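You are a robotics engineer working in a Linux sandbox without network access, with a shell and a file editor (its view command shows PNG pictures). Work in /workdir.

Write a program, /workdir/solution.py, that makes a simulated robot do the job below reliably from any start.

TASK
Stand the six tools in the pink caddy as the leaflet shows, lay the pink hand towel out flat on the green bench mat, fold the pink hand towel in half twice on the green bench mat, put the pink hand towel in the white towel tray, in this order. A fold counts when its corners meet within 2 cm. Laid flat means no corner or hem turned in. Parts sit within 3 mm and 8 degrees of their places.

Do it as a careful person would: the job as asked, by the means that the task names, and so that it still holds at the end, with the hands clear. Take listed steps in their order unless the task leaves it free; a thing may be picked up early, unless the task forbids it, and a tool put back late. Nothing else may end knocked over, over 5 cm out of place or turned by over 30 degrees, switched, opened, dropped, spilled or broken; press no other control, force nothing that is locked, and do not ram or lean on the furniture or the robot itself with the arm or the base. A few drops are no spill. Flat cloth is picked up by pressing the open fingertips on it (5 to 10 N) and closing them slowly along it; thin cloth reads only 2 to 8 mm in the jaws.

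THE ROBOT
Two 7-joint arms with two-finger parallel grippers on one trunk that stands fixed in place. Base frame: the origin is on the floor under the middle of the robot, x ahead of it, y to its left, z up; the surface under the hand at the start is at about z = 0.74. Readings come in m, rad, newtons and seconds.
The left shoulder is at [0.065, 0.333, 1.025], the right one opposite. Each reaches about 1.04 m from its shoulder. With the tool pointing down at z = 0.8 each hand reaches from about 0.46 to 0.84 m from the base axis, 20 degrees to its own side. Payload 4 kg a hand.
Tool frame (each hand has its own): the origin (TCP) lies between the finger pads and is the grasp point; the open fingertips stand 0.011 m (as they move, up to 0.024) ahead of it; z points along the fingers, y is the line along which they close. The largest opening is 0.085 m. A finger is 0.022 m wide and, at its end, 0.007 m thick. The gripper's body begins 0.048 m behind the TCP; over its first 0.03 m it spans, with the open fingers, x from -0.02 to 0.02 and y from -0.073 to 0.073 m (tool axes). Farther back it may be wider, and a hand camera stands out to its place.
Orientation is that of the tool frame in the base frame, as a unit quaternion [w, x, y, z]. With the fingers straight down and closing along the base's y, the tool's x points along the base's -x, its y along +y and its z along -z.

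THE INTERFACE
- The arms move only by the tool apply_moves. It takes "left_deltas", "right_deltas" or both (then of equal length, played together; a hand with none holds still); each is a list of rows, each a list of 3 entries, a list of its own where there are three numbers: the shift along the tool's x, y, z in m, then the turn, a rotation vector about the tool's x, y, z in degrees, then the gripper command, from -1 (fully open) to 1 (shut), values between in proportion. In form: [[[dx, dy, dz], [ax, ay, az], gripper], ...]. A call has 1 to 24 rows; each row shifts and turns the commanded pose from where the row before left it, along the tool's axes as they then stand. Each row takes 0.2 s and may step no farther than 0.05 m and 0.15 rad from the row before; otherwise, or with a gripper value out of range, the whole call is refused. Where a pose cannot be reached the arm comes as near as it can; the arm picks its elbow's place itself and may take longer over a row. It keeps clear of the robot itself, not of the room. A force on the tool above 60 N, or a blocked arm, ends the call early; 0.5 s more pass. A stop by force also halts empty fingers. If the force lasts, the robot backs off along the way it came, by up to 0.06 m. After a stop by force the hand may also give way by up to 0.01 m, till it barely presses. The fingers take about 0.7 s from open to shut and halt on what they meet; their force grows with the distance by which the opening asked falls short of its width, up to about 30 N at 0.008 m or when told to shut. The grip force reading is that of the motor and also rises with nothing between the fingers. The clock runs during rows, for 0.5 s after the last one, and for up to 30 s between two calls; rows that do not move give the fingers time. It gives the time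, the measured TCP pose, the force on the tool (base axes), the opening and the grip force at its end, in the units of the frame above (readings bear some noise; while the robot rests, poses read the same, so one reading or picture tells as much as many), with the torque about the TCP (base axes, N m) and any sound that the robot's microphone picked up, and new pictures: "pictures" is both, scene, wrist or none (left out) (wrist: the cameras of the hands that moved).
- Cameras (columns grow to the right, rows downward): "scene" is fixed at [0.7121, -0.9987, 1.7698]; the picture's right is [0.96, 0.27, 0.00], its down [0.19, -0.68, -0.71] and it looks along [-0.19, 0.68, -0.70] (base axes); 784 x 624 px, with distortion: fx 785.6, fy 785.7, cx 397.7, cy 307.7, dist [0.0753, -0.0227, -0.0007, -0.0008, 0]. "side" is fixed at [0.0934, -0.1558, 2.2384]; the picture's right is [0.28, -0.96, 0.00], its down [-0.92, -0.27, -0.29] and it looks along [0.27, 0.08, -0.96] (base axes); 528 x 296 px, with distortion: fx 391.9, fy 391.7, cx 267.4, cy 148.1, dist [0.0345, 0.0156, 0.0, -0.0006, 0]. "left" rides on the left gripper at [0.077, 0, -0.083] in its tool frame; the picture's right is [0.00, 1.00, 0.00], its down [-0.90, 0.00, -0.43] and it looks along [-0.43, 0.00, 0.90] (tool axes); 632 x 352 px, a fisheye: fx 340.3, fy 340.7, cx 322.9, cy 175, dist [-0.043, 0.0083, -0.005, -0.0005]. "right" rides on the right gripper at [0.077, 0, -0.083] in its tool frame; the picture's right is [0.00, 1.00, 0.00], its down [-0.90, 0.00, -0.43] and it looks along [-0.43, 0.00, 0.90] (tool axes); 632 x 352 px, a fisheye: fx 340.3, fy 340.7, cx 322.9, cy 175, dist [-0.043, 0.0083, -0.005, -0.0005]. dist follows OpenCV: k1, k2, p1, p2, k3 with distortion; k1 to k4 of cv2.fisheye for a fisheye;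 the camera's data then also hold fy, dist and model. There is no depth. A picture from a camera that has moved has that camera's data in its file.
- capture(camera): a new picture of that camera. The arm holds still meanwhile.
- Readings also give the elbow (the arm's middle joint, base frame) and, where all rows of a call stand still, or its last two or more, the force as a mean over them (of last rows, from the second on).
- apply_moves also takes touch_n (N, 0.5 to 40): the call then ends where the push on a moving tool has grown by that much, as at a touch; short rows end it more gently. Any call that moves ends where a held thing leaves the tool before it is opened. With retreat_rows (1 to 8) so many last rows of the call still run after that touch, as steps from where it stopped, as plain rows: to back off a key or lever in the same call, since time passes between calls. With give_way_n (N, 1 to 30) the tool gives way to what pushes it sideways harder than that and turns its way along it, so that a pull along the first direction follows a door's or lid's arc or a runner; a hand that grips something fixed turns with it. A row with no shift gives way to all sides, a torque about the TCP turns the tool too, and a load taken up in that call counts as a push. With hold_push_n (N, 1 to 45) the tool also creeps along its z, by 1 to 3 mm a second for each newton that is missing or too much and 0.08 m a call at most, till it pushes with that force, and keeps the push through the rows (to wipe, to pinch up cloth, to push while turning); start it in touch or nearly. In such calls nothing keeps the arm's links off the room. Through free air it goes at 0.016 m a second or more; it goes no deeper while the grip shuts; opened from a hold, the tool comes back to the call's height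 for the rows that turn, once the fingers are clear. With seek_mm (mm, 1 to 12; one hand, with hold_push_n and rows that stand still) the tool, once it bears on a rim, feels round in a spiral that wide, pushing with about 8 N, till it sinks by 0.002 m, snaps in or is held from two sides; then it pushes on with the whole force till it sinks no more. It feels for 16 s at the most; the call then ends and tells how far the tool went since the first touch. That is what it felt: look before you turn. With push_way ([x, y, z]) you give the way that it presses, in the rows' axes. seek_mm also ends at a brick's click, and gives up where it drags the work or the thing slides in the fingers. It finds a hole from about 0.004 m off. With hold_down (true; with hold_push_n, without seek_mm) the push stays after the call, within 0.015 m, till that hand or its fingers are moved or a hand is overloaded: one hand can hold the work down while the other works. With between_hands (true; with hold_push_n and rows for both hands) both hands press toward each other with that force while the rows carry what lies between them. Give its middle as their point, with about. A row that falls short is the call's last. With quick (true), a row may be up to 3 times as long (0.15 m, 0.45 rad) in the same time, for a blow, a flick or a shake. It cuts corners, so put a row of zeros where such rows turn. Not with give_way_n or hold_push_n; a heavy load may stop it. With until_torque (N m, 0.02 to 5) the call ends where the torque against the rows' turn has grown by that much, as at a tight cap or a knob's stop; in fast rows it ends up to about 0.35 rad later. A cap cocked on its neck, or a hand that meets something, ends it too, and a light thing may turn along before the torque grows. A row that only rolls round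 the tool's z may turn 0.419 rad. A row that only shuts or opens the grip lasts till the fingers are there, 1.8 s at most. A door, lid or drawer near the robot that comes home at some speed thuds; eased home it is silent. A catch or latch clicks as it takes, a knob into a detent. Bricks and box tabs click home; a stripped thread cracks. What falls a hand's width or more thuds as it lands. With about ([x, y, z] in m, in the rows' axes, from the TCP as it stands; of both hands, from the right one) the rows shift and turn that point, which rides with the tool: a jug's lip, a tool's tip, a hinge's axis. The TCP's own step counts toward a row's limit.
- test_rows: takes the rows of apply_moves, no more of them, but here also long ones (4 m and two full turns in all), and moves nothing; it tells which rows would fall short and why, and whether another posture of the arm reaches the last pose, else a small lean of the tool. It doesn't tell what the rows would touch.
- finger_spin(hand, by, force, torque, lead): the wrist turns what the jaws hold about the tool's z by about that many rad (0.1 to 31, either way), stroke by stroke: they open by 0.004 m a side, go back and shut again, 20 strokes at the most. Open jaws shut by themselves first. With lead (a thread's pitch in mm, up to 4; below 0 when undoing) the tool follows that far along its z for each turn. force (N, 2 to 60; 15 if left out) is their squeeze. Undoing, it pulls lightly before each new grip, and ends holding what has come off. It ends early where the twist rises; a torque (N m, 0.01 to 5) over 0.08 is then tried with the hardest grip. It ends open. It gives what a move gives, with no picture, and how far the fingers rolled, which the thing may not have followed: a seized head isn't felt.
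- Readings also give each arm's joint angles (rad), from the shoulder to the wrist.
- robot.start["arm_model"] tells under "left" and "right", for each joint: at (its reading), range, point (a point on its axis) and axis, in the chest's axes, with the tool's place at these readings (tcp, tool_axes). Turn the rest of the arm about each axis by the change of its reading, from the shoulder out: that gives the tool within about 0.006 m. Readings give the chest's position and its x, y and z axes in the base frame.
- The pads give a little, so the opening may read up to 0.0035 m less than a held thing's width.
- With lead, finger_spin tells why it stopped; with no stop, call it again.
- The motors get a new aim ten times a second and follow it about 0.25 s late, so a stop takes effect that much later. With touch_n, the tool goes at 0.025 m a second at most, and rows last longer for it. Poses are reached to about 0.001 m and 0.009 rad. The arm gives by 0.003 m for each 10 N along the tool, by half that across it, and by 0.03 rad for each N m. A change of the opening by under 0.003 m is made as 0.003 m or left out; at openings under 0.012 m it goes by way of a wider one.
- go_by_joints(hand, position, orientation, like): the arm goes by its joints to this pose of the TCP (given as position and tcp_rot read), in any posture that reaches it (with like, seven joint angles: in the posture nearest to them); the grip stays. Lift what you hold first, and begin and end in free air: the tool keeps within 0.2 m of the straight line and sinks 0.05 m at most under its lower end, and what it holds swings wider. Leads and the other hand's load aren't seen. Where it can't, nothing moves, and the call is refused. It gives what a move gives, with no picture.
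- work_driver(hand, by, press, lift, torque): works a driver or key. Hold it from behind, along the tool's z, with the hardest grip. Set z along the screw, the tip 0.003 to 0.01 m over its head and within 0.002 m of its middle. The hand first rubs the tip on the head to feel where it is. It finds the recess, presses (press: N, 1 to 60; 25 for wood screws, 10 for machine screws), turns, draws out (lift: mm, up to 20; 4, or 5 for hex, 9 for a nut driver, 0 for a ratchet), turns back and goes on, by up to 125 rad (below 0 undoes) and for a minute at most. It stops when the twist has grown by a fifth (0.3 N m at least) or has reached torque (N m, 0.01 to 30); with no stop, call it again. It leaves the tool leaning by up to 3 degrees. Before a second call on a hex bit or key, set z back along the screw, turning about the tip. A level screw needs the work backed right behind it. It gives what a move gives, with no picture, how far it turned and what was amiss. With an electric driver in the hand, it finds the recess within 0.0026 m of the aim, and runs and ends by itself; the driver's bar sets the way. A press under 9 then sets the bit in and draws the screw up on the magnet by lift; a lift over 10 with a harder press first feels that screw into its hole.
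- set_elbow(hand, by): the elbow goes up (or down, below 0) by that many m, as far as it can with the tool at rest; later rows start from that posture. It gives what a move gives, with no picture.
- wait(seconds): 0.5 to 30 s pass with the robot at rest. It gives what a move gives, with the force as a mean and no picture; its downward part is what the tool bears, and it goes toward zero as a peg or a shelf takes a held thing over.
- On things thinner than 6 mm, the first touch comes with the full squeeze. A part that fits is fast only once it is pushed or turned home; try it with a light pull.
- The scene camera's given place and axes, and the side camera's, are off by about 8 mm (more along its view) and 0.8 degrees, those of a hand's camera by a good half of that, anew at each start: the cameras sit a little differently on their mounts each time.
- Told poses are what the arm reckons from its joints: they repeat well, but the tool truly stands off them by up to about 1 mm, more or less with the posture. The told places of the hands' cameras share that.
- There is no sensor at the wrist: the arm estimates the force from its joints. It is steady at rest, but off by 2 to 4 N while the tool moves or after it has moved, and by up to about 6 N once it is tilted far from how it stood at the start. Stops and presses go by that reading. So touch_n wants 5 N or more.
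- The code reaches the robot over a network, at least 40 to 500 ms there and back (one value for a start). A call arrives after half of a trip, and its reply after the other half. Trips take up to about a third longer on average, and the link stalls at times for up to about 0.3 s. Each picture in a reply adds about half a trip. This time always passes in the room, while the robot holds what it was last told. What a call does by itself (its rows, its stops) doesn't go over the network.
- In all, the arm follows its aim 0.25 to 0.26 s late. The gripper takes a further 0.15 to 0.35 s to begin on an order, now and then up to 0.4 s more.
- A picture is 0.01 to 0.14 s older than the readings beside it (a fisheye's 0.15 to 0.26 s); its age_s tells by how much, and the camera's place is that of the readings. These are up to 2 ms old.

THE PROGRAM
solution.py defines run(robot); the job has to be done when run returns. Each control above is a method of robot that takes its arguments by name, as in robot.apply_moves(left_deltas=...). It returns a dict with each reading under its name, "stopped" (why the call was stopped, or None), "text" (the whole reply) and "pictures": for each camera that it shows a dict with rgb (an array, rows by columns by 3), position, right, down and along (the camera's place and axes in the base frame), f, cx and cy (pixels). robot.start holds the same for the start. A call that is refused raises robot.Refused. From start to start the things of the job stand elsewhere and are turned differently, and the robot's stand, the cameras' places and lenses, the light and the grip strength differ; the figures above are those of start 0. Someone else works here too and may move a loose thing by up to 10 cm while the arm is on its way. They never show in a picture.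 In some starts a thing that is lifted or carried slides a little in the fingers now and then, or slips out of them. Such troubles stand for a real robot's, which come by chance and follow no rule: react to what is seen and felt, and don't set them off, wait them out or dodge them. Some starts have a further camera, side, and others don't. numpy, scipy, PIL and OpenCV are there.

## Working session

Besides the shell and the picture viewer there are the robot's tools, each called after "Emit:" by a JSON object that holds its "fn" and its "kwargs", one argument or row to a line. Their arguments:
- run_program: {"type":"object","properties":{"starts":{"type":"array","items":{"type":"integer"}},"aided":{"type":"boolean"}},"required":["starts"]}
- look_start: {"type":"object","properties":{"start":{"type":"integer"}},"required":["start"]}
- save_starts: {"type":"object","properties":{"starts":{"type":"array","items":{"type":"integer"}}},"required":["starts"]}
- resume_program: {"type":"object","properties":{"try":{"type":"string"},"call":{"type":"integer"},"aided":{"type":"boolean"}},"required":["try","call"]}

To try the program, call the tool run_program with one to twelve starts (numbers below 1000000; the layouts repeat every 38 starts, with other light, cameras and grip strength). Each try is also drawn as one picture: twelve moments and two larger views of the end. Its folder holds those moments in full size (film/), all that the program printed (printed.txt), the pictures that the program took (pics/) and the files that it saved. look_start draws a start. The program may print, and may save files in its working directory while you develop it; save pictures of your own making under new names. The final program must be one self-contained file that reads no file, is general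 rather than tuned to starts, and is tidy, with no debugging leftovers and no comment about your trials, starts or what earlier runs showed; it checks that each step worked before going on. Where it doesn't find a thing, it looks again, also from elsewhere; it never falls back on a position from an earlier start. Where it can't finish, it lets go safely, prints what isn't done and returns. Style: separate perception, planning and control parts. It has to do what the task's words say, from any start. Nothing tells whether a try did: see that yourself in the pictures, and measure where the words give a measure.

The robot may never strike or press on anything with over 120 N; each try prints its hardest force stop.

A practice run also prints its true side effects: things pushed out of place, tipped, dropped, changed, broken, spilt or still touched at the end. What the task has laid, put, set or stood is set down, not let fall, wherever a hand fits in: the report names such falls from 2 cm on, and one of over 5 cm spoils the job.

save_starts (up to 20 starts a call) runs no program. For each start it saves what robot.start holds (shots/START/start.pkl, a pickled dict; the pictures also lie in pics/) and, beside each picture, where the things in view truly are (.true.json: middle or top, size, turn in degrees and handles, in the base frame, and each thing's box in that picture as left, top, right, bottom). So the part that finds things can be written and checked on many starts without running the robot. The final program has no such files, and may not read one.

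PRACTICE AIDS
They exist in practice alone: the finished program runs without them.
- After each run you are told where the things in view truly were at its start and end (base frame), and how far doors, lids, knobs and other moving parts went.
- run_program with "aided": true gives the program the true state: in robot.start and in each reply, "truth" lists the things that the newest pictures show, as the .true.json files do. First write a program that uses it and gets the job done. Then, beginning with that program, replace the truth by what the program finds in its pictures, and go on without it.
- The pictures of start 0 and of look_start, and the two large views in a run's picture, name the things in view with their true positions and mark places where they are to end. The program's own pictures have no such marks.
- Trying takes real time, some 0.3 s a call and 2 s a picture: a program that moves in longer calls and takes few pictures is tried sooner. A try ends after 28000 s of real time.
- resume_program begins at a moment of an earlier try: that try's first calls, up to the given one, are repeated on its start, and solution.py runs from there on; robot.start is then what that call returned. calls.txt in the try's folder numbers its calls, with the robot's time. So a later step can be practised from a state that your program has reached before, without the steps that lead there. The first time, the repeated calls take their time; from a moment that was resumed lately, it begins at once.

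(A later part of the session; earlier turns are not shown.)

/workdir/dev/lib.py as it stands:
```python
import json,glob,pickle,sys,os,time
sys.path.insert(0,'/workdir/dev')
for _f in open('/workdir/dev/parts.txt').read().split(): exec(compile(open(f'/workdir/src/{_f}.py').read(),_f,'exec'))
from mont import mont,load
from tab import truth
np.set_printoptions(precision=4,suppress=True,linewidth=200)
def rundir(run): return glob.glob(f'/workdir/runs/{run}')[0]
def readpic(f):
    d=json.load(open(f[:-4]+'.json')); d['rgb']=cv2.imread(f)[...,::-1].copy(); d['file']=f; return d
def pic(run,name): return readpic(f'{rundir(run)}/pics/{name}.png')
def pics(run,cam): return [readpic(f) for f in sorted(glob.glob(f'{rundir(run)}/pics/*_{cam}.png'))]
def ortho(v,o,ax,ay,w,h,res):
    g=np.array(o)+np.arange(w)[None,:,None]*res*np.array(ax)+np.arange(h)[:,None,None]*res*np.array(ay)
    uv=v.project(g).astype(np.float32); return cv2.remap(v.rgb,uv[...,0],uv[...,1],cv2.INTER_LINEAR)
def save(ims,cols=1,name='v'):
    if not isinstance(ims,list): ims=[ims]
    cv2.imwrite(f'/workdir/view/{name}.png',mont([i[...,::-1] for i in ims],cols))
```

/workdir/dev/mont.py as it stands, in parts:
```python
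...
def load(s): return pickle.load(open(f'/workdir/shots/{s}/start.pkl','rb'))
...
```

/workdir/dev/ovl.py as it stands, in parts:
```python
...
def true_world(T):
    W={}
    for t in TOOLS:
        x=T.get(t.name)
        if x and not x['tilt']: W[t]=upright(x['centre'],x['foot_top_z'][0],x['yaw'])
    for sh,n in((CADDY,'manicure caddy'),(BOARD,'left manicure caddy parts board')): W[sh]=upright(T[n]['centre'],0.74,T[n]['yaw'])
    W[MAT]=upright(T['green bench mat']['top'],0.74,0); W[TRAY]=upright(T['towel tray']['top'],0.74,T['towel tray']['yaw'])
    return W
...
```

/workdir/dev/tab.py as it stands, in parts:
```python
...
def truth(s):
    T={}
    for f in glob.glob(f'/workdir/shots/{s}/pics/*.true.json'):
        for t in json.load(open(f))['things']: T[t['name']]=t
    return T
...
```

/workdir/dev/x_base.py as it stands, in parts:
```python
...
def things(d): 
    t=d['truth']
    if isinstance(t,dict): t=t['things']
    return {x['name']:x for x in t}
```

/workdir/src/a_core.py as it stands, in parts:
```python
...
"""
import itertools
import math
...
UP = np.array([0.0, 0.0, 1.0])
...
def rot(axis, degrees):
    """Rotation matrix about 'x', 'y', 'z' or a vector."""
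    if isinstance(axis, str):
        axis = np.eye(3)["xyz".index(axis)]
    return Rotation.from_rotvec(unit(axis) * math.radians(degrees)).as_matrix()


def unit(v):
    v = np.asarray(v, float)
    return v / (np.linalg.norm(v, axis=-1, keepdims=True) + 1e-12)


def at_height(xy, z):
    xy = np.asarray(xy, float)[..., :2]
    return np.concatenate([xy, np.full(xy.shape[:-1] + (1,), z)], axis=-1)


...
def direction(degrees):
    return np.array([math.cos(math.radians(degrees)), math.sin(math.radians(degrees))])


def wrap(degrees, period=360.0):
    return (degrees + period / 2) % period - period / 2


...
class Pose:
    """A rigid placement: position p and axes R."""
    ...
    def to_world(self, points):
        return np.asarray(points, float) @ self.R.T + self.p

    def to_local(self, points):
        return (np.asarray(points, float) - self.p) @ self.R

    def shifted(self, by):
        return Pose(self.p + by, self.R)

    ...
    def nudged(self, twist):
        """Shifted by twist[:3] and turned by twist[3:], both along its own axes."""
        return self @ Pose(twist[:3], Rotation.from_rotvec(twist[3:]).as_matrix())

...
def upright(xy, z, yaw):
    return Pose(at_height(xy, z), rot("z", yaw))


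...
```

View /workdir/view/v.png

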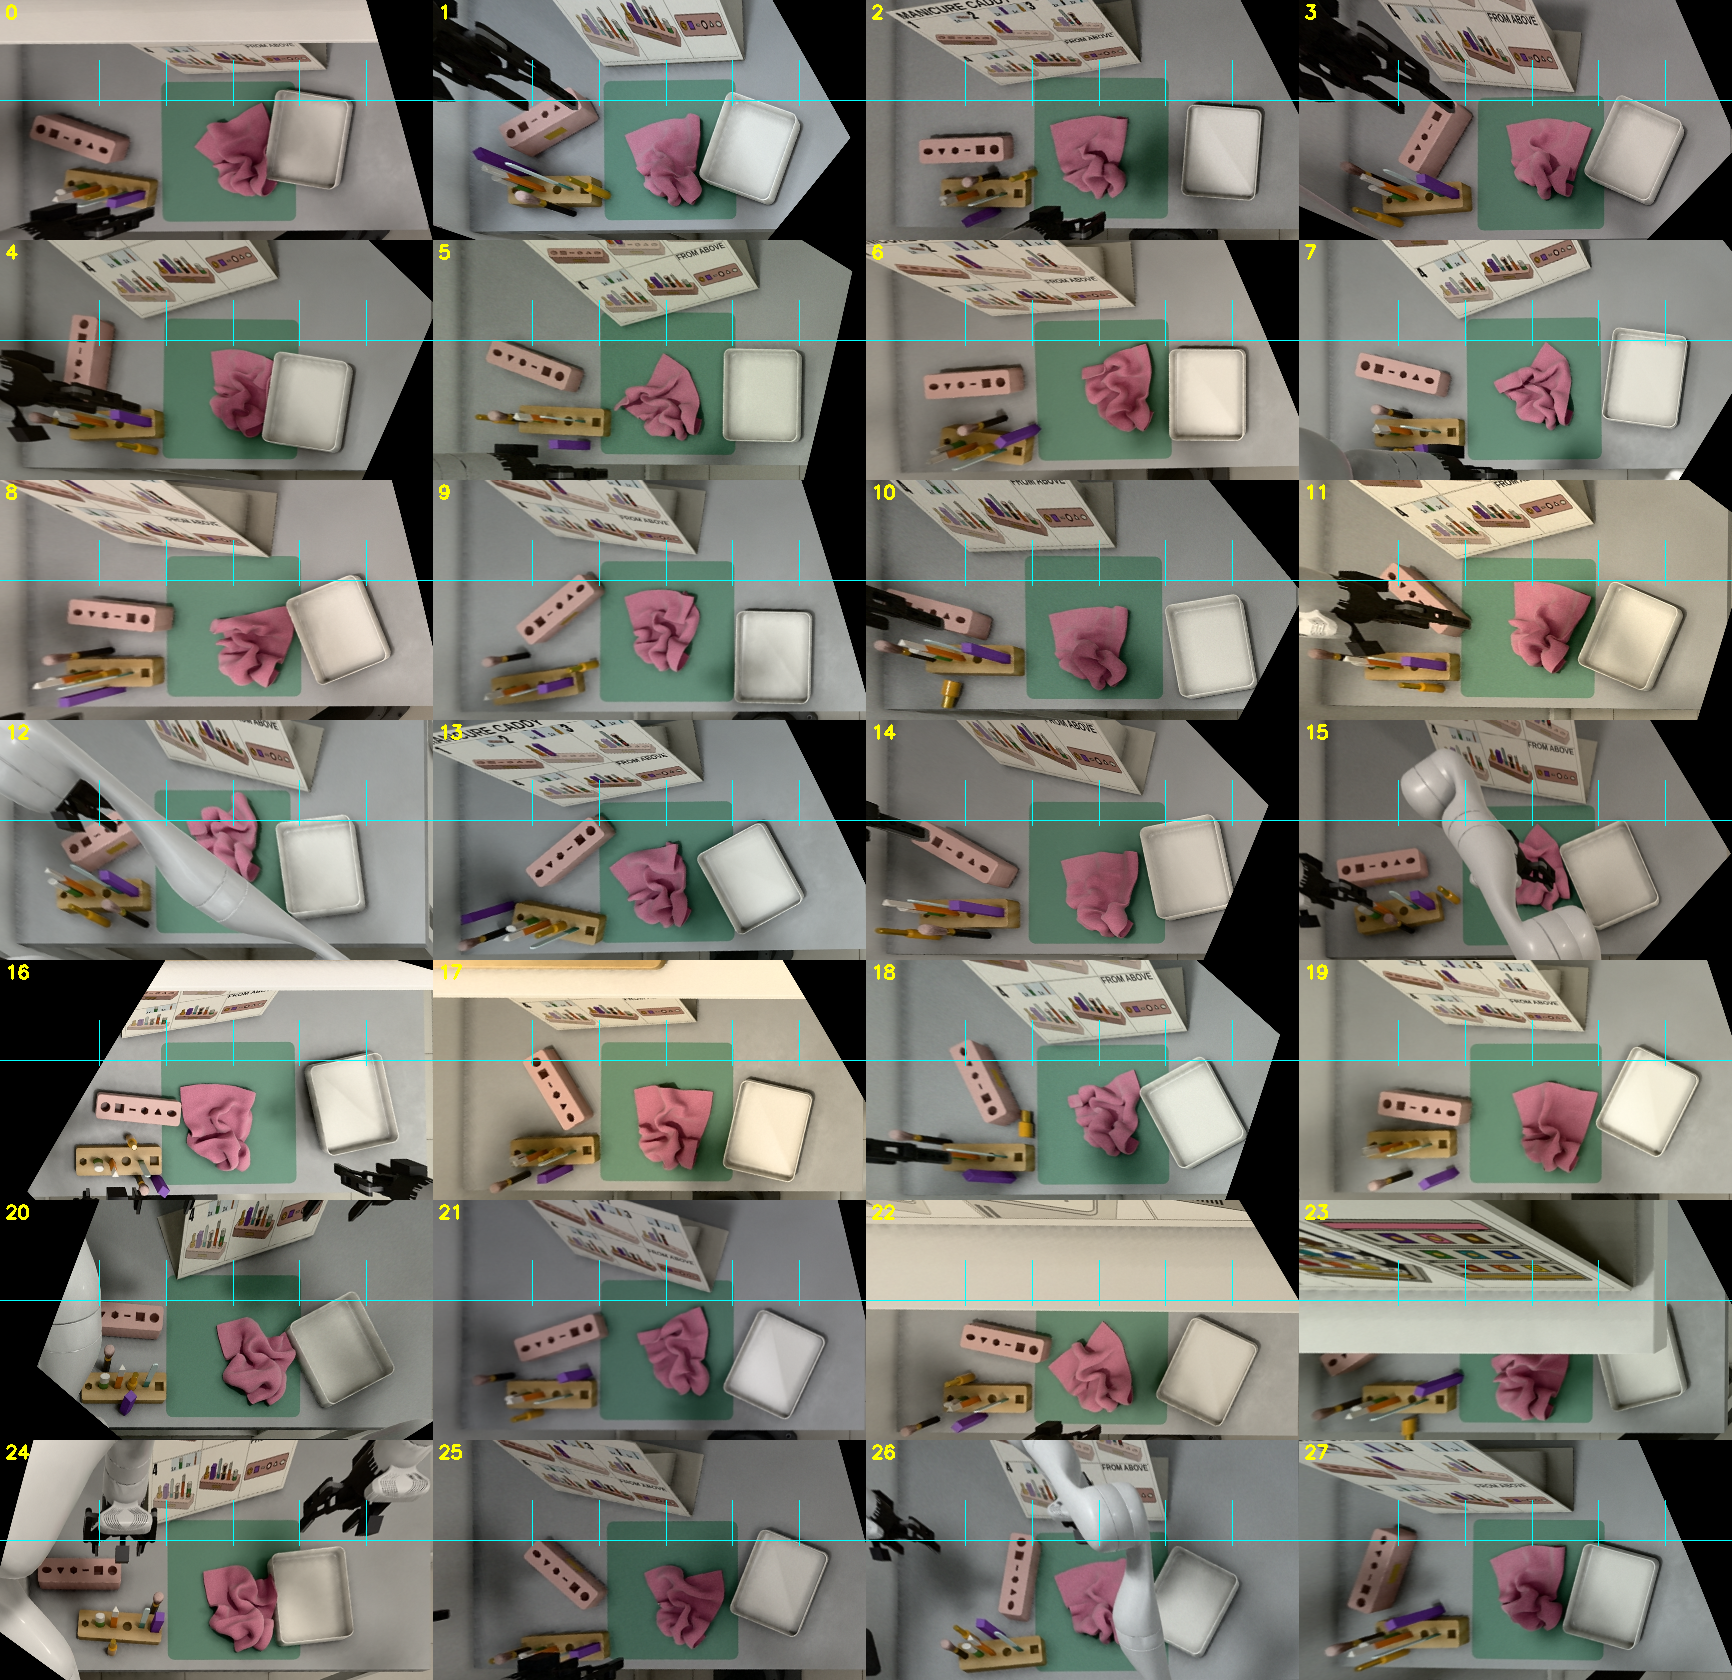

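```bash
cd /workdir; cat > src/b_model.py <<'E'


# ======================================================================================
# Models: the sizes and colours of the robot and of the things
# ======================================================================================

UPPER_ARM, FOREARM, TCP_TO_WRIST = 0.4208, 0.3144, 0.3095
FULL_OPENING = 0.085
BENCH_Z = 0.74
SOCKET_FLOOR = 0.004

# Ranges of hue (degrees), saturation and lightness (1 for the grey bench top).
COLOURS = {
    "mat": ((136, 172), (0.14, 0.6), (0.15, 1.7)),
    "towel": ((-36, -7), (0.25, 1.1), (0.1, 2.0)),
    "caddy": ((-5, 20), (0.12, 0.42), (0.4, 2.2)),
    "wood": ((29, 46), (0.24, 0.64), (0.35, 1.8)),
    "amber": ((34.5, 52), (0.63, 1.1), (0.25, 1.9)),
    "orange": ((16, 33.5), (0.6, 1.1), (0.25, 1.9)),
    "purple": ((-102, -50), (0.28, 1.1), (0.05, 2.2)),
    "green": ((56, 128), (0.42, 1.1), (0.1, 1.0)),
    "teal": ((52, 178), (0.14, 0.75), (0.1, 0.9)),
    "glass": ((60, 205), (0.04, 0.16), (0.5, 2.0)),
    "bristle": ((-4, 29), (0.11, 0.55), (0.3, 1.8)),
    "black": (None, (-1.0, 1.1), (-1.0, 0.33)),
    "white": (None, (-1.0, 0.23), (0.55, 2.5)),
}


def ellipse(a, b, count=20):
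    t = np.arange(count) * 2 * math.pi / count
    return np.c_[a * np.cos(t), b * np.sin(t)]


def circle(diameter):
    return ellipse(diameter / 2, diameter / 2)


def rounded_box(length, width, radius, count=4):
    corners = []
    for k, signs in enumerate([(1, 1), (-1, 1), (-1, -1), (1, -1)]):
        centre = np.array(signs) * [length / 2 - radius, width / 2 - radius]
        corners += [centre + radius * direction(90 * k + t) for t in np.linspace(0, 90, count)]
    return np.array(corners)


def box(length, width):
    return np.array([(1, 1), (-1, 1), (-1, -1), (1, -1)]) * [length / 2, width / 2]


def hexagon(across_flats):
    return np.array([across_flats / math.sqrt(3) * direction(30 + 60 * k) for k in range(6)])


def triangle(to_side, to_tip):
    """An even triangle with cut tips; one tip points along +y."""
    half = (2 * to_side - to_tip) / math.sqrt(3)
    return np.array([to_tip * direction(t) + side * half * direction(t + 90)
                     for t in (90, 210, 330) for side in (-1, 1)])


def points_along(starts, ends, spacing):
    """Evenly spread points on straight edges, and the edges' directions there."""
    counts = np.maximum(1, np.round(np.linalg.norm(ends - starts, axis=1) / spacing)).astype(int)
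    edge = np.repeat(np.arange(len(counts)), counts)
    share = (np.arange(len(edge)) - np.repeat(np.cumsum(counts) - counts, counts) + 0.5) / counts[edge]
    return starts[edge] + share[:, None] * (ends - starts)[edge], unit(ends - starts)[edge]


class Solid:
    """A convex piece of one colour: a section raised from z0 to z1, at the top scaled and shifted."""

    def __init__(self, colour, section, z0, z1, taper=1.0, lean=(0.0, 0.0)):
        self.colour, self.section, self.z0, self.z1 = colour, section, z0, z1
        low, high = at_height(section, z0), at_height(section * taper + lean, z1)
        n = len(section)
        side = unit(np.cross(np.roll(low, -1, axis=0) - low, high - low))
        self.normals = np.vstack([side, -UP, UP])
        self.offsets = np.r_[(side * low).sum(axis=1), -z0, z1]
        self.corners = np.r_[low, high]
        self.centre = self.corners.mean(axis=0)
        index = np.arange(n)
        self.starts = np.r_[low, high, low]
        self.ends = np.r_[np.roll(low, -1, axis=0), np.roll(high, -1, axis=0), high]
        self.faces = np.c_[np.r_[index, index, index], np.r_[[n] * n, [n + 1] * n, np.roll(index, 1)]]

    def outline(self, eye, spacing):
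        """Points and directions along the edges that bound the piece as seen from the eye."""
        facing = self.normals @ eye > self.offsets
        edges = facing[self.faces[:, 0]] != facing[self.faces[:, 1]]
        return points_along(self.starts[edges], self.ends[edges], spacing)

    def hides(self, eye, points, swell=0.0):
        """Which of the points have the piece between them and the eye."""
        start = self.normals @ eye - self.offsets - swell
        rate = (points - eye) @ self.normals.T
        with np.errstate(divide="ignore", invalid="ignore"):
            t = -start / rate
        enter = np.where(rate < 0, t, -np.inf).max(axis=-1)
        leave = np.where(rate >= 0, t, np.inf).min(axis=-1)
        return (enter < leave) & (enter < 1) & (leave > 0)

    def gaps(self, points):
        """How far each point is outside the piece, at the least; below 0 inside."""
        return (points @ self.normals.T - self.offsets).max(axis=-1)


def block(x, y, z, lean=(0.0, 0.0)):
    """A box between the given pairs of bounds."""
    return Solid(None, box(np.ptp(x), np.ptp(y)) + [np.mean(x), np.mean(y)], min(z), max(z), lean=lean)


@dataclass(eq=False)
class Shape:
    """A thing in its own frame: the origin under its middle, z up."""
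    name: str
    solids: list
    holes: list = field(default_factory=list)
    spacing: float = 0.002

    @property
    def height(self):
        return max(solid.z1 for solid in self.solids)

    @property
    def footprint(self):
        return self.solids[0].section

    @functools.cached_property
    def wireframe(self):
        """Points on all edges, one for each small cell of space that they pass."""
        points = np.vstack([np.r_[solid.corners, points_along(solid.starts, solid.ends, 0.008)[0]]
                            for solid in self.solids])
        return points[np.unique(np.round(points / 0.005), axis=0, return_index=True)[1]]

    def gaps(self, points):
        return np.min([solid.gaps(points) for solid in self.solids], axis=0)

    def hides(self, eye, points, swell=0.0):
        return np.any([solid.hides(eye, points, swell) for solid in self.solids], axis=0)


@dataclass(eq=False)
class Tool(Shape):
    """A tool, with its sockets and how it is gripped.

    It looks the same again after a turn by its symmetry. Flats are the turns of the hand against
    it at which the pads meet faces; at the turn lying_flat they close level when it lies on its
    side. The fingertips come down to grip_height above its foot.
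    """
    hole: np.ndarray = None
    in_caddy: float = 0.0
    in_board: float = 0.0
    symmetry: int = 360
    flats: tuple = (0,)
    lying_flat: int = 0
    grip_height: float = 0.0


ROUND = 30
PEN_SECTION = triangle(0.0055, 0.0101)

# In the order of the leaflet's steps.
TOOLS = [
    Tool("almond oil bottle",
         [Solid("amber", circle(0.026), 0, 0.042), Solid("amber", circle(0.026), 0.042, 0.047, 0.7),
          Solid("amber", circle(0.016), 0.047, 0.08)],
         hole=circle(0.0272), in_caddy=-0.095, in_board=0.0205, symmetry=ROUND, flats=tuple(range(0, 180, ROUND)),
         grip_height=0.051),
    Tool("shine block", [Solid("purple", box(0.024, 0.024), 0, 0.09)],
         hole=box(0.0252, 0.0252), in_caddy=-0.055, in_board=0.1015, symmetry=90, flats=(0, 90), grip_height=0.054),
    Tool("dusting brush",
         [Solid("black", hexagon(0.018), 0, 0.058), Solid("amber", circle(0.017), 0.058, 0.068),
          Solid("bristle", circle(0.016), 0.068, 0.087, 1.72), Solid("bristle", circle(0.0275), 0.087, 0.098, 0.7)],
         hole=hexagon(0.0192), in_caddy=0.0175, in_board=-0.103, symmetry=60, flats=(30, 90, 150), lying_flat=30,
         grip_height=0.039),
    Tool("glass nail file",
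         [Solid("teal", box(0.016, 0.004), 0, 0.048), Solid("glass", box(0.016, 0.004), 0.048, 0.124)],
         hole=box(0.0172, 0.0052), in_caddy=-0.0175, in_board=0.0615, symmetry=180, lying_flat=90, grip_height=0.07),
    Tool("balm stick",
         [Solid("green", ellipse(0.013, 0.008), 0, 0.046), Solid("white", ellipse(0.013, 0.008), 0.046, 0.074)],
         hole=ellipse(0.0136, 0.0086), in_caddy=0.095, in_board=-0.0605, symmetry=180, lying_flat=90,
         grip_height=0.043),
    Tool("corrector pen", [Solid("orange", PEN_SECTION, 0, 0.078), Solid("white", PEN_SECTION, 0.078, 0.112)],
         hole=triangle(0.0061, 0.0107), in_caddy=0.055, in_board=-0.02, symmetry=120, flats=(0, 60, 120),
         lying_flat=90, grip_height=0.062),
]
CADDY = Shape("caddy", [Solid("caddy", rounded_box(0.24, 0.07, 0.011), 0, 0.04)],
              [at_height(tool.hole + [tool.in_caddy, 0], 0.039) for tool in TOOLS], 0.005)
BOARD = Shape("parts board", [Solid("wood", rounded_box(0.246, 0.08, 0.008), 0, 0.024)],
              [at_height(tool.hole + [tool.in_board, 0], 0.0235) for tool in TOOLS], 0.005)
MAT = Shape("bench mat", [Solid("mat", rounded_box(0.42, 0.40, 0.02), -0.001, 0)], spacing=0.008)
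TRAY = Shape("towel tray", [Solid("white", rounded_box(0.215, 0.265, 0.02), 0, 0.03)], spacing=0.008)

# The fixed furniture, and the space in which the leaflet may stand, in the mat's frame.
BENCH_FRONT = -0.238
FURNITURE = Shape("furniture", [block((-1.0, 1.0), (0.62, 0.7), (-0.7, 1.5)),
                                block((0.245, 0.6), (-0.7, 0.7), (0.62, 1.5))])
LEAFLET_SPACE = Shape("leaflet", [block((0.175, 0.4), (-0.28, 0.36), (0, 0.27), lean=(0.1, 0))])
ROBOT_STAND = Shape("stand", [block((-0.3, 0.14), (-0.6, 0.6), (0.5, 0.875))])


def socket(tool, holder, holder_pose):
    """Where the tool stands in the caddy or in the board."""
    return holder_pose @ Pose([tool.in_caddy if holder is CADDY else tool.in_board, 0, SOCKET_FLOOR])


def lying(tool, foot_xy, bearing):
    """The tool on its side on the bench, its top toward the bearing."""
    R = rot("z", bearing) @ rot("y", 90) @ rot("z", -tool.lying_flat)
    return Pose(at_height(foot_xy, BENCH_Z - (tool.solids[0].corners @ R[2]).min()), R)


def fingertip_reach(opening):
    """How far the fingertips stand ahead of the TCP."""
    return 0.024 - 0.013 * (opening / FULL_OPENING) ** 2.4


def gripper(opening):
    return gripper_opened_by(round(max(opening, 0.0) * 1000))


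@functools.cache
def gripper_opened_by(millimetres):
    """Fingers, their links, body, wrist and camera, in the tool frame."""
    half, tip = millimetres / 2000, fingertip_reach(millimetres / 1000)
    solids = []
    for side in (-1, 1):
        solids += [block((-0.011, 0.011), (side * half, side * (half + 0.008)), (tip - 0.018, tip)),
                   block((-0.011, 0.011), (side * half, side * (half + 0.015)), (tip - 0.04, tip - 0.018)),
                   block((-0.02, 0.02), (side * (half + 0.004), side * (half + 0.03)), (-0.048, tip - 0.04))]
    span = min(0.073, half + 0.052)
    return Shape("gripper", solids + [
        block((-0.02, 0.02), (-span, span), (-0.11, -0.048)),
        Solid(None, ellipse(0.046, 0.046, 8), -0.24, -0.078),
        block((-0.055, 0), (-0.017, 0.017), (-0.125, -0.082)),
        block((0.04, 0.102), (-0.015, 0.015), (-0.125, -0.075)),
        block((0.03, 0.082), (-0.047, 0.047), (-0.175, -0.13))])
E
sed -i 's/^import itertools$/import functools\nimport itertools/' src/a_core.py
cat > src/c_cam.py <<'E'


# ======================================================================================
# Perception
# ======================================================================================


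def grey_of(rgb, known=None):
    """The logarithm of the colour that the grey bench top has in a picture.

    With the grey that the same camera showed before, only the brightness is found anew.
    """
    pixels = np.log(cv2.blur(rgb, (5, 5))[::4, ::4].reshape(-1, 3) + 6.0)
    pixels = pixels[pixels.mean(axis=1) > 4.2]
    grey = np.full(3, 5.1) if known is None else known
    for width in (0.25, 0.1, 0.05) if known is None else (0.06,):
        plain = pixels[np.ptp(pixels - grey, axis=1) < width]
        if len(plain) > 600:
            cast = np.median(plain - plain.mean(axis=1, keepdims=True), axis=0) if known is None else grey
            grey = cast - cast.mean() + np.median(plain.mean(axis=1))
    return grey


def ramp(value, low, high, soft):
    return np.clip((value - low) / soft + 0.5, 0, 1) * np.clip((high - value) / soft + 0.5, 0, 1)


def colour_match(tones, colour):
    """How well (0 to 1) the tones, as View.tones gives them, fit a named colour."""
    (hue, saturation, light), (hues, saturations, lights) = tones, COLOURS[colour]
    match = ramp(light, *lights, 0.06) * ramp(saturation, *saturations, 0.03)
    if hues:
        half = (hues[1] - hues[0]) / 2
        match = match * ramp(wrap(hue - hues[0] - half), -half, half, 3.0)
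    return match.astype(np.float32)


def sample(image, pixels):
    """Bilinear lookup at any array of pixel positions; 0 outside the picture."""
    flat = np.asarray(pixels, np.float32).reshape(-1, 2)
    grid = np.resize(flat, (len(flat) // 1024 + 1, 1024, 2))
    values = cv2.remap(image, grid, None, cv2.INTER_LINEAR).reshape((-1,) + image.shape[2:])
    return values[:len(flat)].reshape(np.shape(pixels)[:-1] + image.shape[2:])


class View:
    """One picture with its camera model."""

    def __init__(self, picture, mount_error=None, known_grey=None):
        self.rgb = np.ascontiguousarray(picture["rgb"], np.uint8)
        self.image = cv2.GaussianBlur(self.rgb.astype(np.float32), (0, 0), 0.7)
        self.grey = grey_of(self.rgb, known_grey)
        self.image_tones = self.tones(self.image)
        self.usable = np.ones(self.rgb.shape[:2], np.float32)
        self.matches = {}
        u, _, v = np.linalg.svd(np.array([picture["right"], picture["down"], picture["along"]], float).T)
        self.told = Pose(picture["position"], u @ v)
        self.pose = self.told if mount_error is None else self.told.nudged(mount_error)
        self.focal = np.array([picture["f"], picture.get("fy", picture["f"])], float)
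        self.centre = np.array([picture["cx"], picture["cy"]], float)
        self.dist = np.array(picture.get("dist", np.zeros(5)), float)
        self.fisheye = picture.get("model") == "fisheye"

    def tones(self, colours):
        """Hue (degrees), saturation and lightness, with the camera's colour cast taken out."""
        red, green, blue = np.moveaxis((colours + 6.0) * np.exp(-self.grey).astype(np.float32), -1, 0)
        light = np.maximum(np.maximum(red, green), blue)
        hue = np.degrees(np.arctan2(math.sqrt(3) * (green - blue), 2 * red - green - blue))
        return hue, (light - np.minimum(np.minimum(red, green), blue)) / (light + 0.03), light

    def match(self, colour):
        if colour not in self.matches:
            self.matches[colour] = colour_match(self.image_tones, colour) * self.usable
        return self.matches[colour]

    def blank_out(self, solids, pose, border):
        """Marks what these solids cover, and so many pixels around, as not to be used."""
        for solid in solids:
            hull = cv2.convexHull(np.round(self.project(pose.to_world(solid.corners))).astype(np.int32))
            cv2.fillConvexPoly(self.usable, hull, 0.0)
            cv2.polylines(self.usable, [hull], True, 0.0, 2 * border)
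        self.matches = {}

    def project(self, points, pose=None):
        X, k = (pose or self.pose).to_local(points), self.dist
        if self.fisheye:
            r = np.hypot(X[..., 0], X[..., 1]) + 1e-12
            t = np.minimum(np.arctan2(r, X[..., 2]), 1.5)
            t2 = t * t
            xy = X[..., :2] * (t * (1 + t2 * (k[0] + t2 * (k[1] + t2 * (k[2] + t2 * k[3])))) / r)[..., None]
        else:
            x, y = np.moveaxis(np.clip(X[..., :2] / np.maximum(X[..., 2:], 1e-3), -1.5, 1.5), -1, 0)
            r2 = x * x + y * y
            gain = 1 + r2 * (k[0] + r2 * (k[1] + r2 * k[4]))
            xy = np.stack([x * gain + 2 * k[2] * x * y + k[3] * (r2 + 2 * x * x),
                           y * gain + 2 * k[3] * x * y + k[2] * (r2 + 2 * y * y)], axis=-1)
        return xy * self.focal + self.centre

    def shows(self, colour, points):
        return sample(self.match(colour), self.project(points))

    def covers(self, points):
        return sample(self.usable, self.project(points))
E
cat > src/c_fit.py <<'E'


# ---------------------------------------------------------------- fitting models to edges


@dataclass
class Sighting:
    """One thing in one view: where it is thought to be, and what may stand before it."""
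    view: View
    shape: Shape
    pose: Pose
    others: dict = field(default_factory=dict)
    camera: Pose = None


def in_sight(points, eye, things, swell=0.0):
    """Which of the points are hidden by none of the things (shapes with their poses)."""
    shown = np.ones(len(points), bool)
    for shape, pose in things.items():
        shown &= ~shape.hides(pose.to_local(eye), pose.to_local(points), swell)
    return shown


def expected_edges(sighting):
    """The visible edges of a thing: points, directions, colour, and a point on their inner side."""
    shape, pose, camera = sighting.shape, sighting.pose, sighting.camera or sighting.view.pose
    eye = pose.to_local(camera.p)
    edges = []
    for solid in shape.solids:
        points, along = solid.outline(eye, shape.spacing)
        shown = in_sight(pose.to_world(points), camera.p, sighting.others, 0.0005)
        for other in shape.solids:
            if other is not solid:
                shown &= ~other.hides(eye, points, -0.0004)
        edges.append((points[shown], along[shown], solid.colour, solid.centre, False))
    for rim in shape.holes:
        points, along = points_along(rim, np.roll(rim, -1, axis=0), 0.002)
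        shown = in_sight(pose.to_world(points), camera.p, sighting.others, 0.0015)
        edges.append((points[shown], along[shown], shape.solids[0].colour, rim.mean(axis=0), True))
    return [edge for edge in edges if len(edge[0])]


def measure_edges(sighting, reach):
    """Seeks each expected edge point across its edge, up to reach pixels away.

    Gives the points in the thing's frame, their normals in the picture, where along these each
    was found, and how clearly (0 to 1).
    """
    view, pose = sighting.view, sighting.pose
    steps = np.arange(-reach - 2.5, reach + 2.51, 0.5)
    found = [(np.zeros((0, 3)), np.zeros((0, 2)), np.zeros(0), np.zeros(0))]
    for points, along, colour, middle, is_hole in expected_edges(sighting):
        pixels = view.project(pose.to_world(points), sighting.camera)
        tangent = unit(view.project(pose.to_world(points + 1e-4 * along), sighting.camera) - pixels)
        normal = tangent[:, ::-1] * [1, -1]
        inward = view.project(pose.to_world(points + 0.01 * (middle - points)), sighting.camera) - pixels
        normal *= np.where(((normal * inward).sum(axis=1) > 0) == is_hole, 1, -1)[:, None]
        keep = np.min([sample(view.usable, pixels + t * normal) for t in (-3, 3)], axis=0) > 0.99
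        if not keep.any():
            continue
        points, pixels, tangent, normal = points[keep], pixels[keep], tangent[keep], normal[keep]
        line = pixels[:, None] + steps[:, None] * normal[:, None]
        profile = np.mean([sample(view.image, line + t * tangent[:, None]) for t in (-1, 0, 1)], axis=0)
        change = profile[:, 6:-4] - profile[:, 4:-6]
        level = profile[:, :-10].mean(axis=-1) + profile[:, 10:].mean(axis=-1) + 30
        match = colour_match(view.tones(profile), colour)
        if is_hole:
            slope, gate = np.maximum(-change.mean(axis=-1), 0), match[:, :-10]
        else:
            slope, gate = np.linalg.norm(change, axis=-1), match[:, :-10] * (1 - match[:, 10:])
        peak = slope >= ndimage.maximum_filter1d(slope, 3, axis=1, mode="constant", cval=np.inf)
        clarity = np.minimum(slope / level / 0.02, 4.0) * gate * peak
        best = np.argmax(clarity * np.exp(-0.5 * (steps[5:-5] / reach) ** 2), axis=1).clip(1, slope.shape[1] - 2)
        rows = np.arange(len(best))
        before, top, after = (slope[rows, best + k] for k in (-1, 0, 1))
        offset = steps[5:-5][best] + 0.25 * np.clip((after - before) / (2 * top - before - after + 1e-6), -1, 1)
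        found.append((points, normal, (pixels * normal).sum(axis=1) + offset, np.minimum(clarity[rows, best], 1.0)))
    return [np.concatenate(column) for column in zip(*found)]


@dataclass
class Fit:
    """The unknowns that were found, and how many edge points were expected and were met."""
    values: np.ndarray
    expected: int
    met: int

    @property
    def share(self):
        return self.met / max(self.expected, 1)


def fit_edges(sightings_for, leeway, reaches=(8, 5, 3, 2)):
    """Finds the unknowns (zero give or take leeway) that lay the expected edges on the seen ones."""
    leeway = np.array(leeway, float)
    x = np.zeros(len(leeway))
    for reach in reaches:
        measured = [measure_edges(sighting, reach) for sighting in sightings_for(x * leeway)]
        clarity = np.concatenate([m[3] for m in measured])

        def misfit(x):
            return np.concatenate([(s.view.project(s.pose.to_world(points), s.camera) * normal).sum(axis=1) - place
                                   for s, (points, normal, place, _) in zip(sightings_for(x * leeway), measured)])

        error = misfit(x)
        J = np.array([(misfit(x + 1e-3 * e) - error) / 1e-3 for e in np.eye(len(x))]).T
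        step = np.zeros(len(x))
        for scale in np.geomspace(reach, max(0.5, reach / 5), 6):
            weight = clarity / (1 + ((error + J @ step) / scale) ** 2) ** 2
            step = -np.linalg.solve(J.T @ (J * weight[:, None]) + np.eye(len(x)), J.T @ (weight * error) + x)
        x = x + step
    return Fit(x * leeway, len(error), int(((np.abs(error + J @ step) < 1.2) & (clarity > 0.3)).sum()))


def slid(pose, values):
    """The pose after a shift (x, y) and a turn in the bench's plane."""
    return Pose(pose.p + [values[0], values[1], 0], rot("z", math.degrees(values[2])) @ pose.R)


def without(things, *shapes):
    return {shape: pose for shape, pose in things.items() if shape not in shapes and shape is not MAT}


def track(shape, pose, views, things, reaches=(8, 5, 3, 2), leeway=(0.004, 0.004, 0.1)):
    """Refines the pose of a thing on the bench. Gives the pose and the fit."""
    others = without(things, shape)
    if isinstance(shape, Tool) and shape.symmetry == ROUND and pose.R[2, 2] > 0.9:
        leeway = (leeway[0], leeway[1], 1e-4)
    fit = fit_edges(lambda x: [Sighting(view, shape, slid(pose, x), others) for view in views], leeway, reaches)
    return slid(pose, fit.values), fit


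def calibrate(views, things, loose, reaches=(14, 10, 7, 5, 3, 2, 2)):
    """Finds how a camera sits off its told place, from the edges of caddy and mat.

    The poses of the loose things are found along with it. Gives the error, these poses and the fit.
    """
    def poses(x):
        return {shape: slid(things[shape], x[6 + 3 * k:]) for k, shape in enumerate(loose)}

    def sightings(x):
        placed = {**things, **poses(x)}
        return [Sighting(view, shape, placed[shape], without(things, shape), view.told.nudged(x[:6]))
                for view in views for shape in (CADDY, MAT)]

    fit = fit_edges(sightings, [0.005] * 3 + [0.01] * 3 + [0.01, 0.01, 0.03] * len(loose), reaches)
    return fit.values[:6], poses(fit.values), fit
E
cat > src/c_find.py <<'E'


# ---------------------------------------------------------------- finding things


class Chart:
    """A grid over a part of the bench; rows run along x, columns along y."""

    def __init__(self, low, high, cell):
        self.low, self.cell = np.array(low[:2], float), cell
        self.xy = np.moveaxis(np.mgrid[low[0]:high[0]:cell, low[1]:high[1]:cell], 0, -1)

    def index(self, xy):
        """Column and row of places on the bench."""
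        return ((np.asarray(xy)[..., :2] - self.low) / self.cell)[..., ::-1]

    def place(self, index):
        return self.low + np.asarray(index, float)[..., ::-1] * self.cell

    def fill(self, polygon):
        mask = np.zeros(self.xy.shape[:2], np.uint8)
        cv2.fillPoly(mask, [np.round(self.index(polygon) * 16).astype(np.int32)], 1, shift=4)
        return mask > 0

    def shows(self, views, colours, z):
        points = at_height(self.xy, z)
        return np.max([view.shows(colour, points) for view in views for colour in colours], axis=0)


def bench_chart(mat, cell):
    return Chart(mat.p[:2] + [BENCH_FRONT - 0.02, -0.75], mat.p[:2] + [0.26, 0.63], cell)


def best_stamp(shape, evidence, chart, yaws, band, ring):
    """Where the footprint has most evidence in a band inside its rim and least in a ring outside.

    Gives the pose and the difference of the two means.
    """
    size = (math.ceil((np.linalg.norm(shape.footprint, axis=1).max() + ring) / chart.cell) + 0.25) * chart.cell
    stamp = Chart([-size + chart.cell / 4] * 2, [size] * 2, chart.cell)
    best = (None, -np.inf)
    for yaw in yaws:
        depth = shape.solids[0].gaps(at_height(stamp.xy, shape.solids[0].centre[2]) @ rot("z", yaw) * [1, 1, 0]
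                                     + shape.solids[0].centre) if False else rim_distance(shape, stamp.xy, yaw)
        inside, outside = ramp(depth, -band, 0, chart.cell), ramp(depth, 0, ring, chart.cell)
        kernel = (inside / inside.sum() - outside / outside.sum()).astype(np.float32)
        score = cv2.filter2D(evidence.astype(np.float32), -1, kernel, borderType=cv2.BORDER_CONSTANT)
        cell = np.unravel_index(score.argmax(), score.shape)
        if score[cell] > best[1]:
            best = (upright(chart.xy[cell], BENCH_Z, yaw), float(score[cell]))
    return best
E
cat > src/c_find.py <<'E'


# ---------------------------------------------------------------- finding things


class Chart:
    """A grid over a part of the bench; rows run along x, columns along y."""

    def __init__(self, low, high, cell):
        self.low, self.cell = np.array(low[:2], float), cell
        self.xy = np.moveaxis(np.mgrid[low[0]:high[0]:cell, low[1]:high[1]:cell], 0, -1)

    def index(self, xy):
        """Column and row of places on the bench."""
        return ((np.asarray(xy)[..., :2] - self.low) / self.cell)[..., ::-1]

    def place(self, index):
        return self.low + np.asarray(index, float)[..., ::-1] * self.cell

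    def shows(self, views, colours, z):
        points = at_height(self.xy, z)
        return np.max([view.shows(colour, points) for view in views for colour in colours], axis=0)


def bench_chart(mat, cell):
    return Chart(mat.p[:2] + [BENCH_FRONT - 0.02, -0.75], mat.p[:2] + [0.26, 0.63], cell)


def off_footprint(shape, pose, xy):
    """How far places on the bench lie outside an upright thing's footprint; below 0 inside."""
    solid = shape.solids[0]
    return (pose.to_local(at_height(xy, 0.0))[..., :2] @ solid.normals[:-2, :2].T - solid.offsets[:-2]).max(axis=-1)


def best_stamp(shape, evidence, chart, yaws, band, ring):
    """Where the footprint has most evidence in a band inside its rim and least in a ring outside.

    Gives the pose and the difference of the two means.
    """
    count = math.ceil((np.linalg.norm(shape.footprint, axis=1).max() + ring) / chart.cell)
    stamp = np.moveaxis(np.mgrid[-count:count + 1, -count:count + 1], 0, -1) * chart.cell
    best = (None, -np.inf)
    for yaw in yaws:
        depth = off_footprint(shape, upright((0, 0), 0, yaw), stamp)
        inside, outside = ramp(depth, -band, 0, chart.cell), ramp(depth, 0, ring, chart.cell)
        kernel = (inside / inside.sum() - outside / outside.sum()).astype(np.float32)
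        score = cv2.filter2D(evidence.astype(np.float32), -1, kernel, borderType=cv2.BORDER_CONSTANT)
        cell = np.unravel_index(score.argmax(), score.shape)
        if score[cell] > best[1]:
            best = (upright(chart.xy[cell], BENCH_Z, yaw), float(score[cell]))
    return best


def find_mat(views):
    chart = Chart((0.0, -0.8), (1.2, 0.8), 0.005)
    pose, score = best_stamp(MAT, chart.shows(views, ("mat", "towel"), BENCH_Z), chart, [0], 0.06, 0.04)
    return pose if score > 0.2 else None


def find_holder(shape, views, things):
    """The caddy or the board; its holes tell which way round it stands."""
    chart = bench_chart(things[MAT], 0.004)
    evidence = chart.shows(views, [shape.solids[0].colour], BENCH_Z + 0.7 * shape.height)
    pose, score = best_stamp(shape, evidence, chart, range(0, 180, 4), 0.025, 0.02)
    if score < 0.25:
        return None
    fits = [track(shape, pose @ Pose(np.zeros(3), rot("z", turn)), views, things, (12, 8, 5, 3, 2), (0.01, 0.01, 0.1))
            for turn in (0, 180)]
    pose, fit = max(fits, key=lambda found: found[1].met)
    return pose if fit.share > 0.25 else None


def find_tray(view, mat):
    """The tray, as the rectangle that is whiter than what is round it."""
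    chart = bench_chart(mat, 0.003)
    points = at_height(chart.xy, BENCH_Z + TRAY.height)
    _, saturation, light = view.image_tones
    whiteness = np.clip(np.log(light), -0.3, 0.45) * (saturation < 0.13) - 0.1 * (saturation >= 0.13)
    evidence = sample(whiteness.astype(np.float32), view.project(points)) * view.covers(points)
    pose, score = best_stamp(TRAY, evidence, chart, range(-90, 90, 2), 0.02, 0.012)
    return pose if score > 0.1 else None


def likeness(tool, feet, axis, views):
    """How well the views show a tool with its foot at each of these places and its top along the axis."""
    total, weight = np.zeros(len(feet)), np.zeros(len(feet))
    for view in views:
        front = view.pose.p - feet - axis * tool.height / 2
        front = unit(front - (front @ axis)[:, None] * axis)
        side = np.cross(axis, front)
        on, off, covered = [], [], []
        for solid in tool.solids:
            near, far = solid.offsets[:-2].min(), np.linalg.norm(solid.corners[:, :2], axis=1).max() + 0.004
            for z in np.arange(solid.z0 + 0.004, solid.z1, 0.008):
                middle = feet + z * axis
                on.append(view.shows(solid.colour, middle + near * front))
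                covered.append(view.covers(middle))
                if solid.colour != "white":
                    off += [view.shows(solid.colour, middle + sign * far * side) for sign in (-1, 1)]
        share = np.mean(covered, axis=0)
        total += np.mean(on, axis=0) - 0.7 * np.mean(off, axis=0)
        weight += share
    return total / np.maximum(weight, 1.0)


def tool_guesses(tool, views, things):
    """Poses worth a closer look: in either socket, standing loose, lying."""
    guesses = [socket(tool, holder, things[holder]) for holder in (BOARD, CADDY) if holder in things]
    xy = bench_chart(things[MAT], 0.003).xy.reshape(-1, 2)
    body = tool.solids[0]
    stances = [[upright((0, 0), BENCH_Z, 0)], [lying(tool, (0, 0), bearing) for bearing in range(0, 360, 12)]]
    for poses in stances:
        spots = at_height(xy, poses[0].to_world(body.centre)[2])
        spots = spots[np.max([view.shows(body.colour, spots) for view in views], axis=0) > 0.5]
        spots = spots[::len(spots) * len(poses) // 40000 + 1]
        if len(spots):
            feet = [spots - pose.R @ body.centre for pose in poses]
            scores = np.array([likeness(tool, f, pose.R[:, 2], views) for f, pose in zip(feet, poses)])
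            k, i = np.unravel_index(scores.argmax(), scores.shape)
            turns = [0] if len(poses) > 1 else range(0, tool.symmetry, 20 if tool.symmetry > ROUND else ROUND)
            if scores[k, i] > 0.2:
                guesses += [Pose(feet[k][i], poses[k].R @ rot("z", turn)) for turn in turns]
    return guesses


def find_tool(tool, views, things):
    """The pose of a tool that the views bear out best, or None."""
    best, most = None, 0.0
    for guess in tool_guesses(tool, views, things):
        in_socket = guess.R[2, 2] > 0.9 and guess.p[2] > BENCH_Z + SOCKET_FLOOR / 2
        pose, fit = track(tool, guess, views, things, leeway=(0.001, 0.001, 0.01) if in_socket else (0.005, 0.005, 0.2))
        over_holder = any(off_footprint(holder, things[holder], pose.p) < 0 for holder in (BOARD, CADDY) if holder in things)
        if in_socket:
            possible = np.linalg.norm(pose.p - guess.p) < 0.005
        else:
            possible = not (over_holder and pose.R[2, 2] > 0.9)
        score = fit.met * fit.share
        if possible and fit.met >= 20 and fit.share > 0.3 and score > most:
            best, most = pose, score
    return best
E
echo "a_core b_model c_cam c_fit c_find d_kin" > dev/parts.txt
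cat > dev/t2.py <<'E'
exec(open('/workdir/dev/ovl.py').read().split("if __name__")[0])
def err(P,Q,per=360):
    if P is None: return 'None'
    return f"({(P.p[0]-Q.p[0])*1e3:.1f},{(P.p[1]-Q.p[1])*1e3:.1f},{(P.p[2]-Q.p[2])*1e3:.0f},{wrap(P.yaw-Q.yaw,per):.1f})"
if __name__=='__main__':
  for s in range(28):
    W=true_world(truth(s)); D=load(s); V={c:View(p) for c,p in D['pictures'].items() if c!='side'}
    t=time.time(); m=find_mat(list(V.values())); o=f"{s} mat{err(m,W[MAT])} "
    for c in ('left','scene'):
        o+=f"| {c} cad{err(find_holder(CADDY,[V[c]],{MAT:m}),W[CADDY])} brd{err(find_holder(BOARD,[V[c]],{MAT:m}),W[BOARD])} "
    o+=f"| tray{err(find_tray(V['right'],m),W[TRAY],180)}{err(find_tray(V['scene'],m),W[TRAY],180)} {time.time()-t:.1f}s"
    print(o)
E
python3 dev/t2.py
```

```text
0 mat(2.0,15.0,0,0.0) | left cad(6.3,0.1,0,-0.8) brd(3.1,0.7,0,-0.6) | scene cad(-18.9,-18.5,0,-0.6) brd(-4.8,15.2,0,0.1) | tray(2.0,31.0,0,-2.0)(26.0,25.0,0,90.0) 3.3s
1 mat(2.0,5.0,0,0.0) | left cad(10.5,-3.2,0,-0.5) brd(4.4,-5.2,0,-0.9) | scene cadNone brd(-1.2,-57.4,0,-179.4) | tray(-2.0,2.0,0,-0.0)(1.0,-10.0,0,-0.0) 2.9s
2 mat(2.0,-5.0,0,0.0) | left cad(5.9,-1.6,0,-0.6) brd(2.0,-1.2,0,-0.9) | scene cad(10.3,-3.1,0,-0.2) brd(8.8,-2.5,0,-0.7) | tray(18.0,-44.0,0,-44.0)(6.0,-8.0,0,-0.0) 3.0s
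3 mat(-23.0,0.0,0,0.0) | left cad(-5.3,-6.8,0,-0.1) brd(-5.3,-6.4,0,-0.2) | scene cadNone brd(-37.8,-46.7,0,1.6) | tray(-2.0,0.0,0,1.0)(-38.0,-15.0,0,1.0) 3.2s
4 mat(2.0,10.0,0,0.0) | left cad(2.6,0.3,0,0.2) brd(2.7,0.8,0,0.4) | scene cadNone brd(7.4,14.0,0,-0.6) | tray(9.0,-11.0,0,2.0)(3.0,4.0,0,-0.0) 3.4s
5 mat(-3.0,-0.0,0,0.0) | left cad(-10.3,-3.8,0,-0.3) brd(-5.5,-1.6,0,-1.1) | scene cad(9.2,-34.5,0,-0.6) brd(20.3,-1.9,0,-0.7) | tray(-7.0,-1.0,0,1.0)(20.0,-10.0,0,1.0) 3.3s
6 mat(-3.0,0.0,0,0.0) | left cad(6.2,-0.9,0,0.1) brd(2.7,-1.7,0,0.3) | scene cad(-4.1,-47.0,0,1.2) brd(-4.9,-15.9,0,1.1) | tray(-33.0,-22.0,0,-89.0)(6.0,-16.0,0,1.0) 3.2s
7 mat(2.0,-5.0,0,0.0) | left cad(7.3,5.3,0,1.0) brd(3.0,2.3,0,0.5) | scene cad(-7.0,-37.5,0,-179.2) brd(0.2,-4.7,0,0.5) | tray(-13.0,-9.0,0,-2.0)(8.0,-9.0,0,-0.0) 3.4s
8 mat(7.0,-0.0,0,0.0) | left cad(-4.7,3.9,0,-0.1) brd(-4.5,3.2,0,0.5) | scene cad(7.6,-36.2,0,-0.1) brd(11.5,1.1,0,-0.1) | tray(16.0,6.0,0,0.0)(13.0,-6.0,0,0.0) 2.9s
9 mat(-3.0,-0.0,0,0.0) | left cad(-4.0,-8.8,0,0.2) brd(1.2,-12.4,0,-0.5) | scene cad(-2.3,-0.2,0,-0.2) brd(-3.6,0.4,0,-0.6) | tray(-6.0,-0.0,0,1.0)(-3.0,-6.0,0,-1.0) 3.2s
10 mat(7.0,15.0,0,0.0) | left cad(-1.9,3.1,0,-0.0) brd(-2.7,2.3,0,0.2) | scene cad(0.0,-5.3,0,0.5) brd(6.4,21.8,0,0.3) | tray(1.0,13.0,0,0.0)(4.0,4.0,0,0.0) 3.1s
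11 mat(2.0,10.0,0,0.0) | left cad(-0.3,-1.7,0,-0.7) brd(-1.1,-0.2,0,-0.7) | scene cad(11.3,12.4,0,-0.7) brd(11.6,15.4,0,-0.9) | tray(7.0,7.0,0,1.0)(4.0,10.0,0,1.0) 3.4s
12 mat(7.0,5.0,0,0.0) | left cad(-2.6,-4.0,0,0.2) brd(-3.7,-3.8,0,-0.0) | scene cad(27.2,38.5,0,0.1) brd(23.6,35.2,0,0.0) | tray(0.0,-7.0,0,-1.0)(12.0,11.0,0,1.0) 3.1s
13 mat(-3.0,-0.0,0,0.0) | left cad(-0.7,-4.1,0,0.5) brd(-1.2,-4.8,0,0.5) | scene cad(-8.2,2.5,0,0.7) brd(-8.7,-0.4,0,0.6) | tray(12.0,8.0,0,0.0)(0.0,-4.0,0,0.0) 3.0s
14 mat(-8.0,10.0,0,0.0) | left cad(-2.2,-5.2,0,0.2) brd(-4.6,-7.0,0,0.1) | scene cad(-24.9,-15.9,0,0.1) brd(-7.7,14.0,0,-0.5) | tray(2.0,-26.0,0,90.0)(-10.0,-2.0,0,-2.0) 3.3s
15 mat(-3.0,5.0,0,0.0) | left cad(2.9,-7.4,0,-0.0) brd(-1.3,-7.8,0,-0.1) | scene cad(-20.4,9.6,0,0.4) brd(-17.9,8.4,0,0.7) | tray(-2.0,-6.0,0,1.0)(-14.0,9.0,0,1.0) 3.3s
16 mat(-3.0,-5.0,0,0.0) | left cad(2.5,1.3,0,-0.6) brd(-0.9,3.0,0,-0.3) | scene cad(-9.3,17.0,0,0.3) brd(-13.6,15.4,0,0.9) | tray(13.0,-2.0,0,0.0)(13.0,19.0,0,0.0) 3.2s
17 mat(2.0,-0.0,0,0.0) | left cad(4.9,-1.4,0,-0.1) brd(3.7,-1.5,0,-0.7) | scene cad(-2.6,-3.6,0,-0.2) brd(-1.2,-2.5,0,-0.7) | tray(-6.0,-1.0,0,1.0)(-6.0,5.0,0,-1.0) 3.3s
18 mat(-8.0,5.0,0,0.0) | left cad(-10.3,4.6,0,0.4) brd(-4.3,1.3,0,-0.0) | scene cad(-16.0,-15.1,0,0.4) brd(-14.7,-15.3,0,0.1) | tray(0.0,9.0,0,0.0)(-12.0,-9.0,0,0.0) 3.0s
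19 mat(-3.0,-0.0,0,0.0) | left cad(1.2,5.2,0,-0.4) brd(2.9,2.0,0,-0.0) | scene cad(-8.5,-13.0,0,-0.2) brd(-7.2,-12.6,0,-0.4) | tray(-6.0,-3.0,0,-3.0)(-9.0,-6.0,0,1.0) 3.2s
20 mat(12.0,0.0,0,0.0) | left cad(0.4,-2.2,0,0.1) brdNone | scene cad(5.8,-72.6,0,-0.4) brd(10.0,3.3,0,0.0) | tray(-4.0,59.0,0,90.0)(41.0,-4.0,0,90.0) 2.8s
21 mat(-3.0,0.0,0,0.0) | left cad(-2.7,-3.0,0,-0.8) brd(-1.3,-2.3,0,-0.2) | scene cad(1.5,-0.6,0,-0.5) brd(2.2,0.6,0,-0.2) | tray(-5.0,65.0,0,89.0)(1.0,-1.0,0,-1.0) 2.9s
22 mat(-8.0,-0.0,0,0.0) | left cad(-1.5,1.1,0,0.1) brd(-1.9,1.7,0,0.1) | scene cad(-8.1,-8.7,0,-0.8) brd(-7.6,-5.6,0,-0.5) | tray(-7.0,1.0,0,1.0)(-13.0,-5.0,0,-1.0) 2.8s
23 mat(-3.0,-5.0,0,0.0) | left cad(7.7,0.1,0,0.4) brd(4.6,-3.0,0,0.1) | scene cadNone brd(-5.0,20.1,0,-0.3) | tray(-6.0,-30.0,0,-88.0)(120.0,846.0,0,74.0) 2.7s
24 mat(2.0,0.0,0,0.0) | left cad(2.2,-0.3,0,-0.7) brd(2.5,-0.3,0,-0.0) | scene cad(0.8,-1.7,0,-0.6) brd(0.9,-2.5,0,0.0) | trayNone(0.0,-2.0,0,0.0) 3.0s
25 mat(2.0,-5.0,0,0.0) | left cad(1.8,-3.3,0,-0.8) brdNone | scene cad(-0.7,-24.2,0,-0.9) brd(3.8,-25.9,0,-0.0) | tray(-33.0,-6.0,0,90.0)(0.0,-15.0,0,-0.0) 2.6s
26 mat(-3.0,5.0,0,0.0) | left cad(-1.7,-4.2,0,0.7) brdNone | scene cad(-35.1,-7.0,0,0.7) brd(-34.1,-8.1,0,0.4) | trayNone(-34.0,-10.0,0,-0.0) 3.0s
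27 mat(2.0,5.0,0,0.0) | left cad(3.0,-2.6,0,-0.5) brd(2.5,-3.7,0,-0.5) | scene cad(6.7,-27.0,0,-0.8) brd(7.2,-62.5,0,-177.3) | tray(10.0,-41.0,0,-32.0)(31.0,1.0,0,90.0) 3.2s
```

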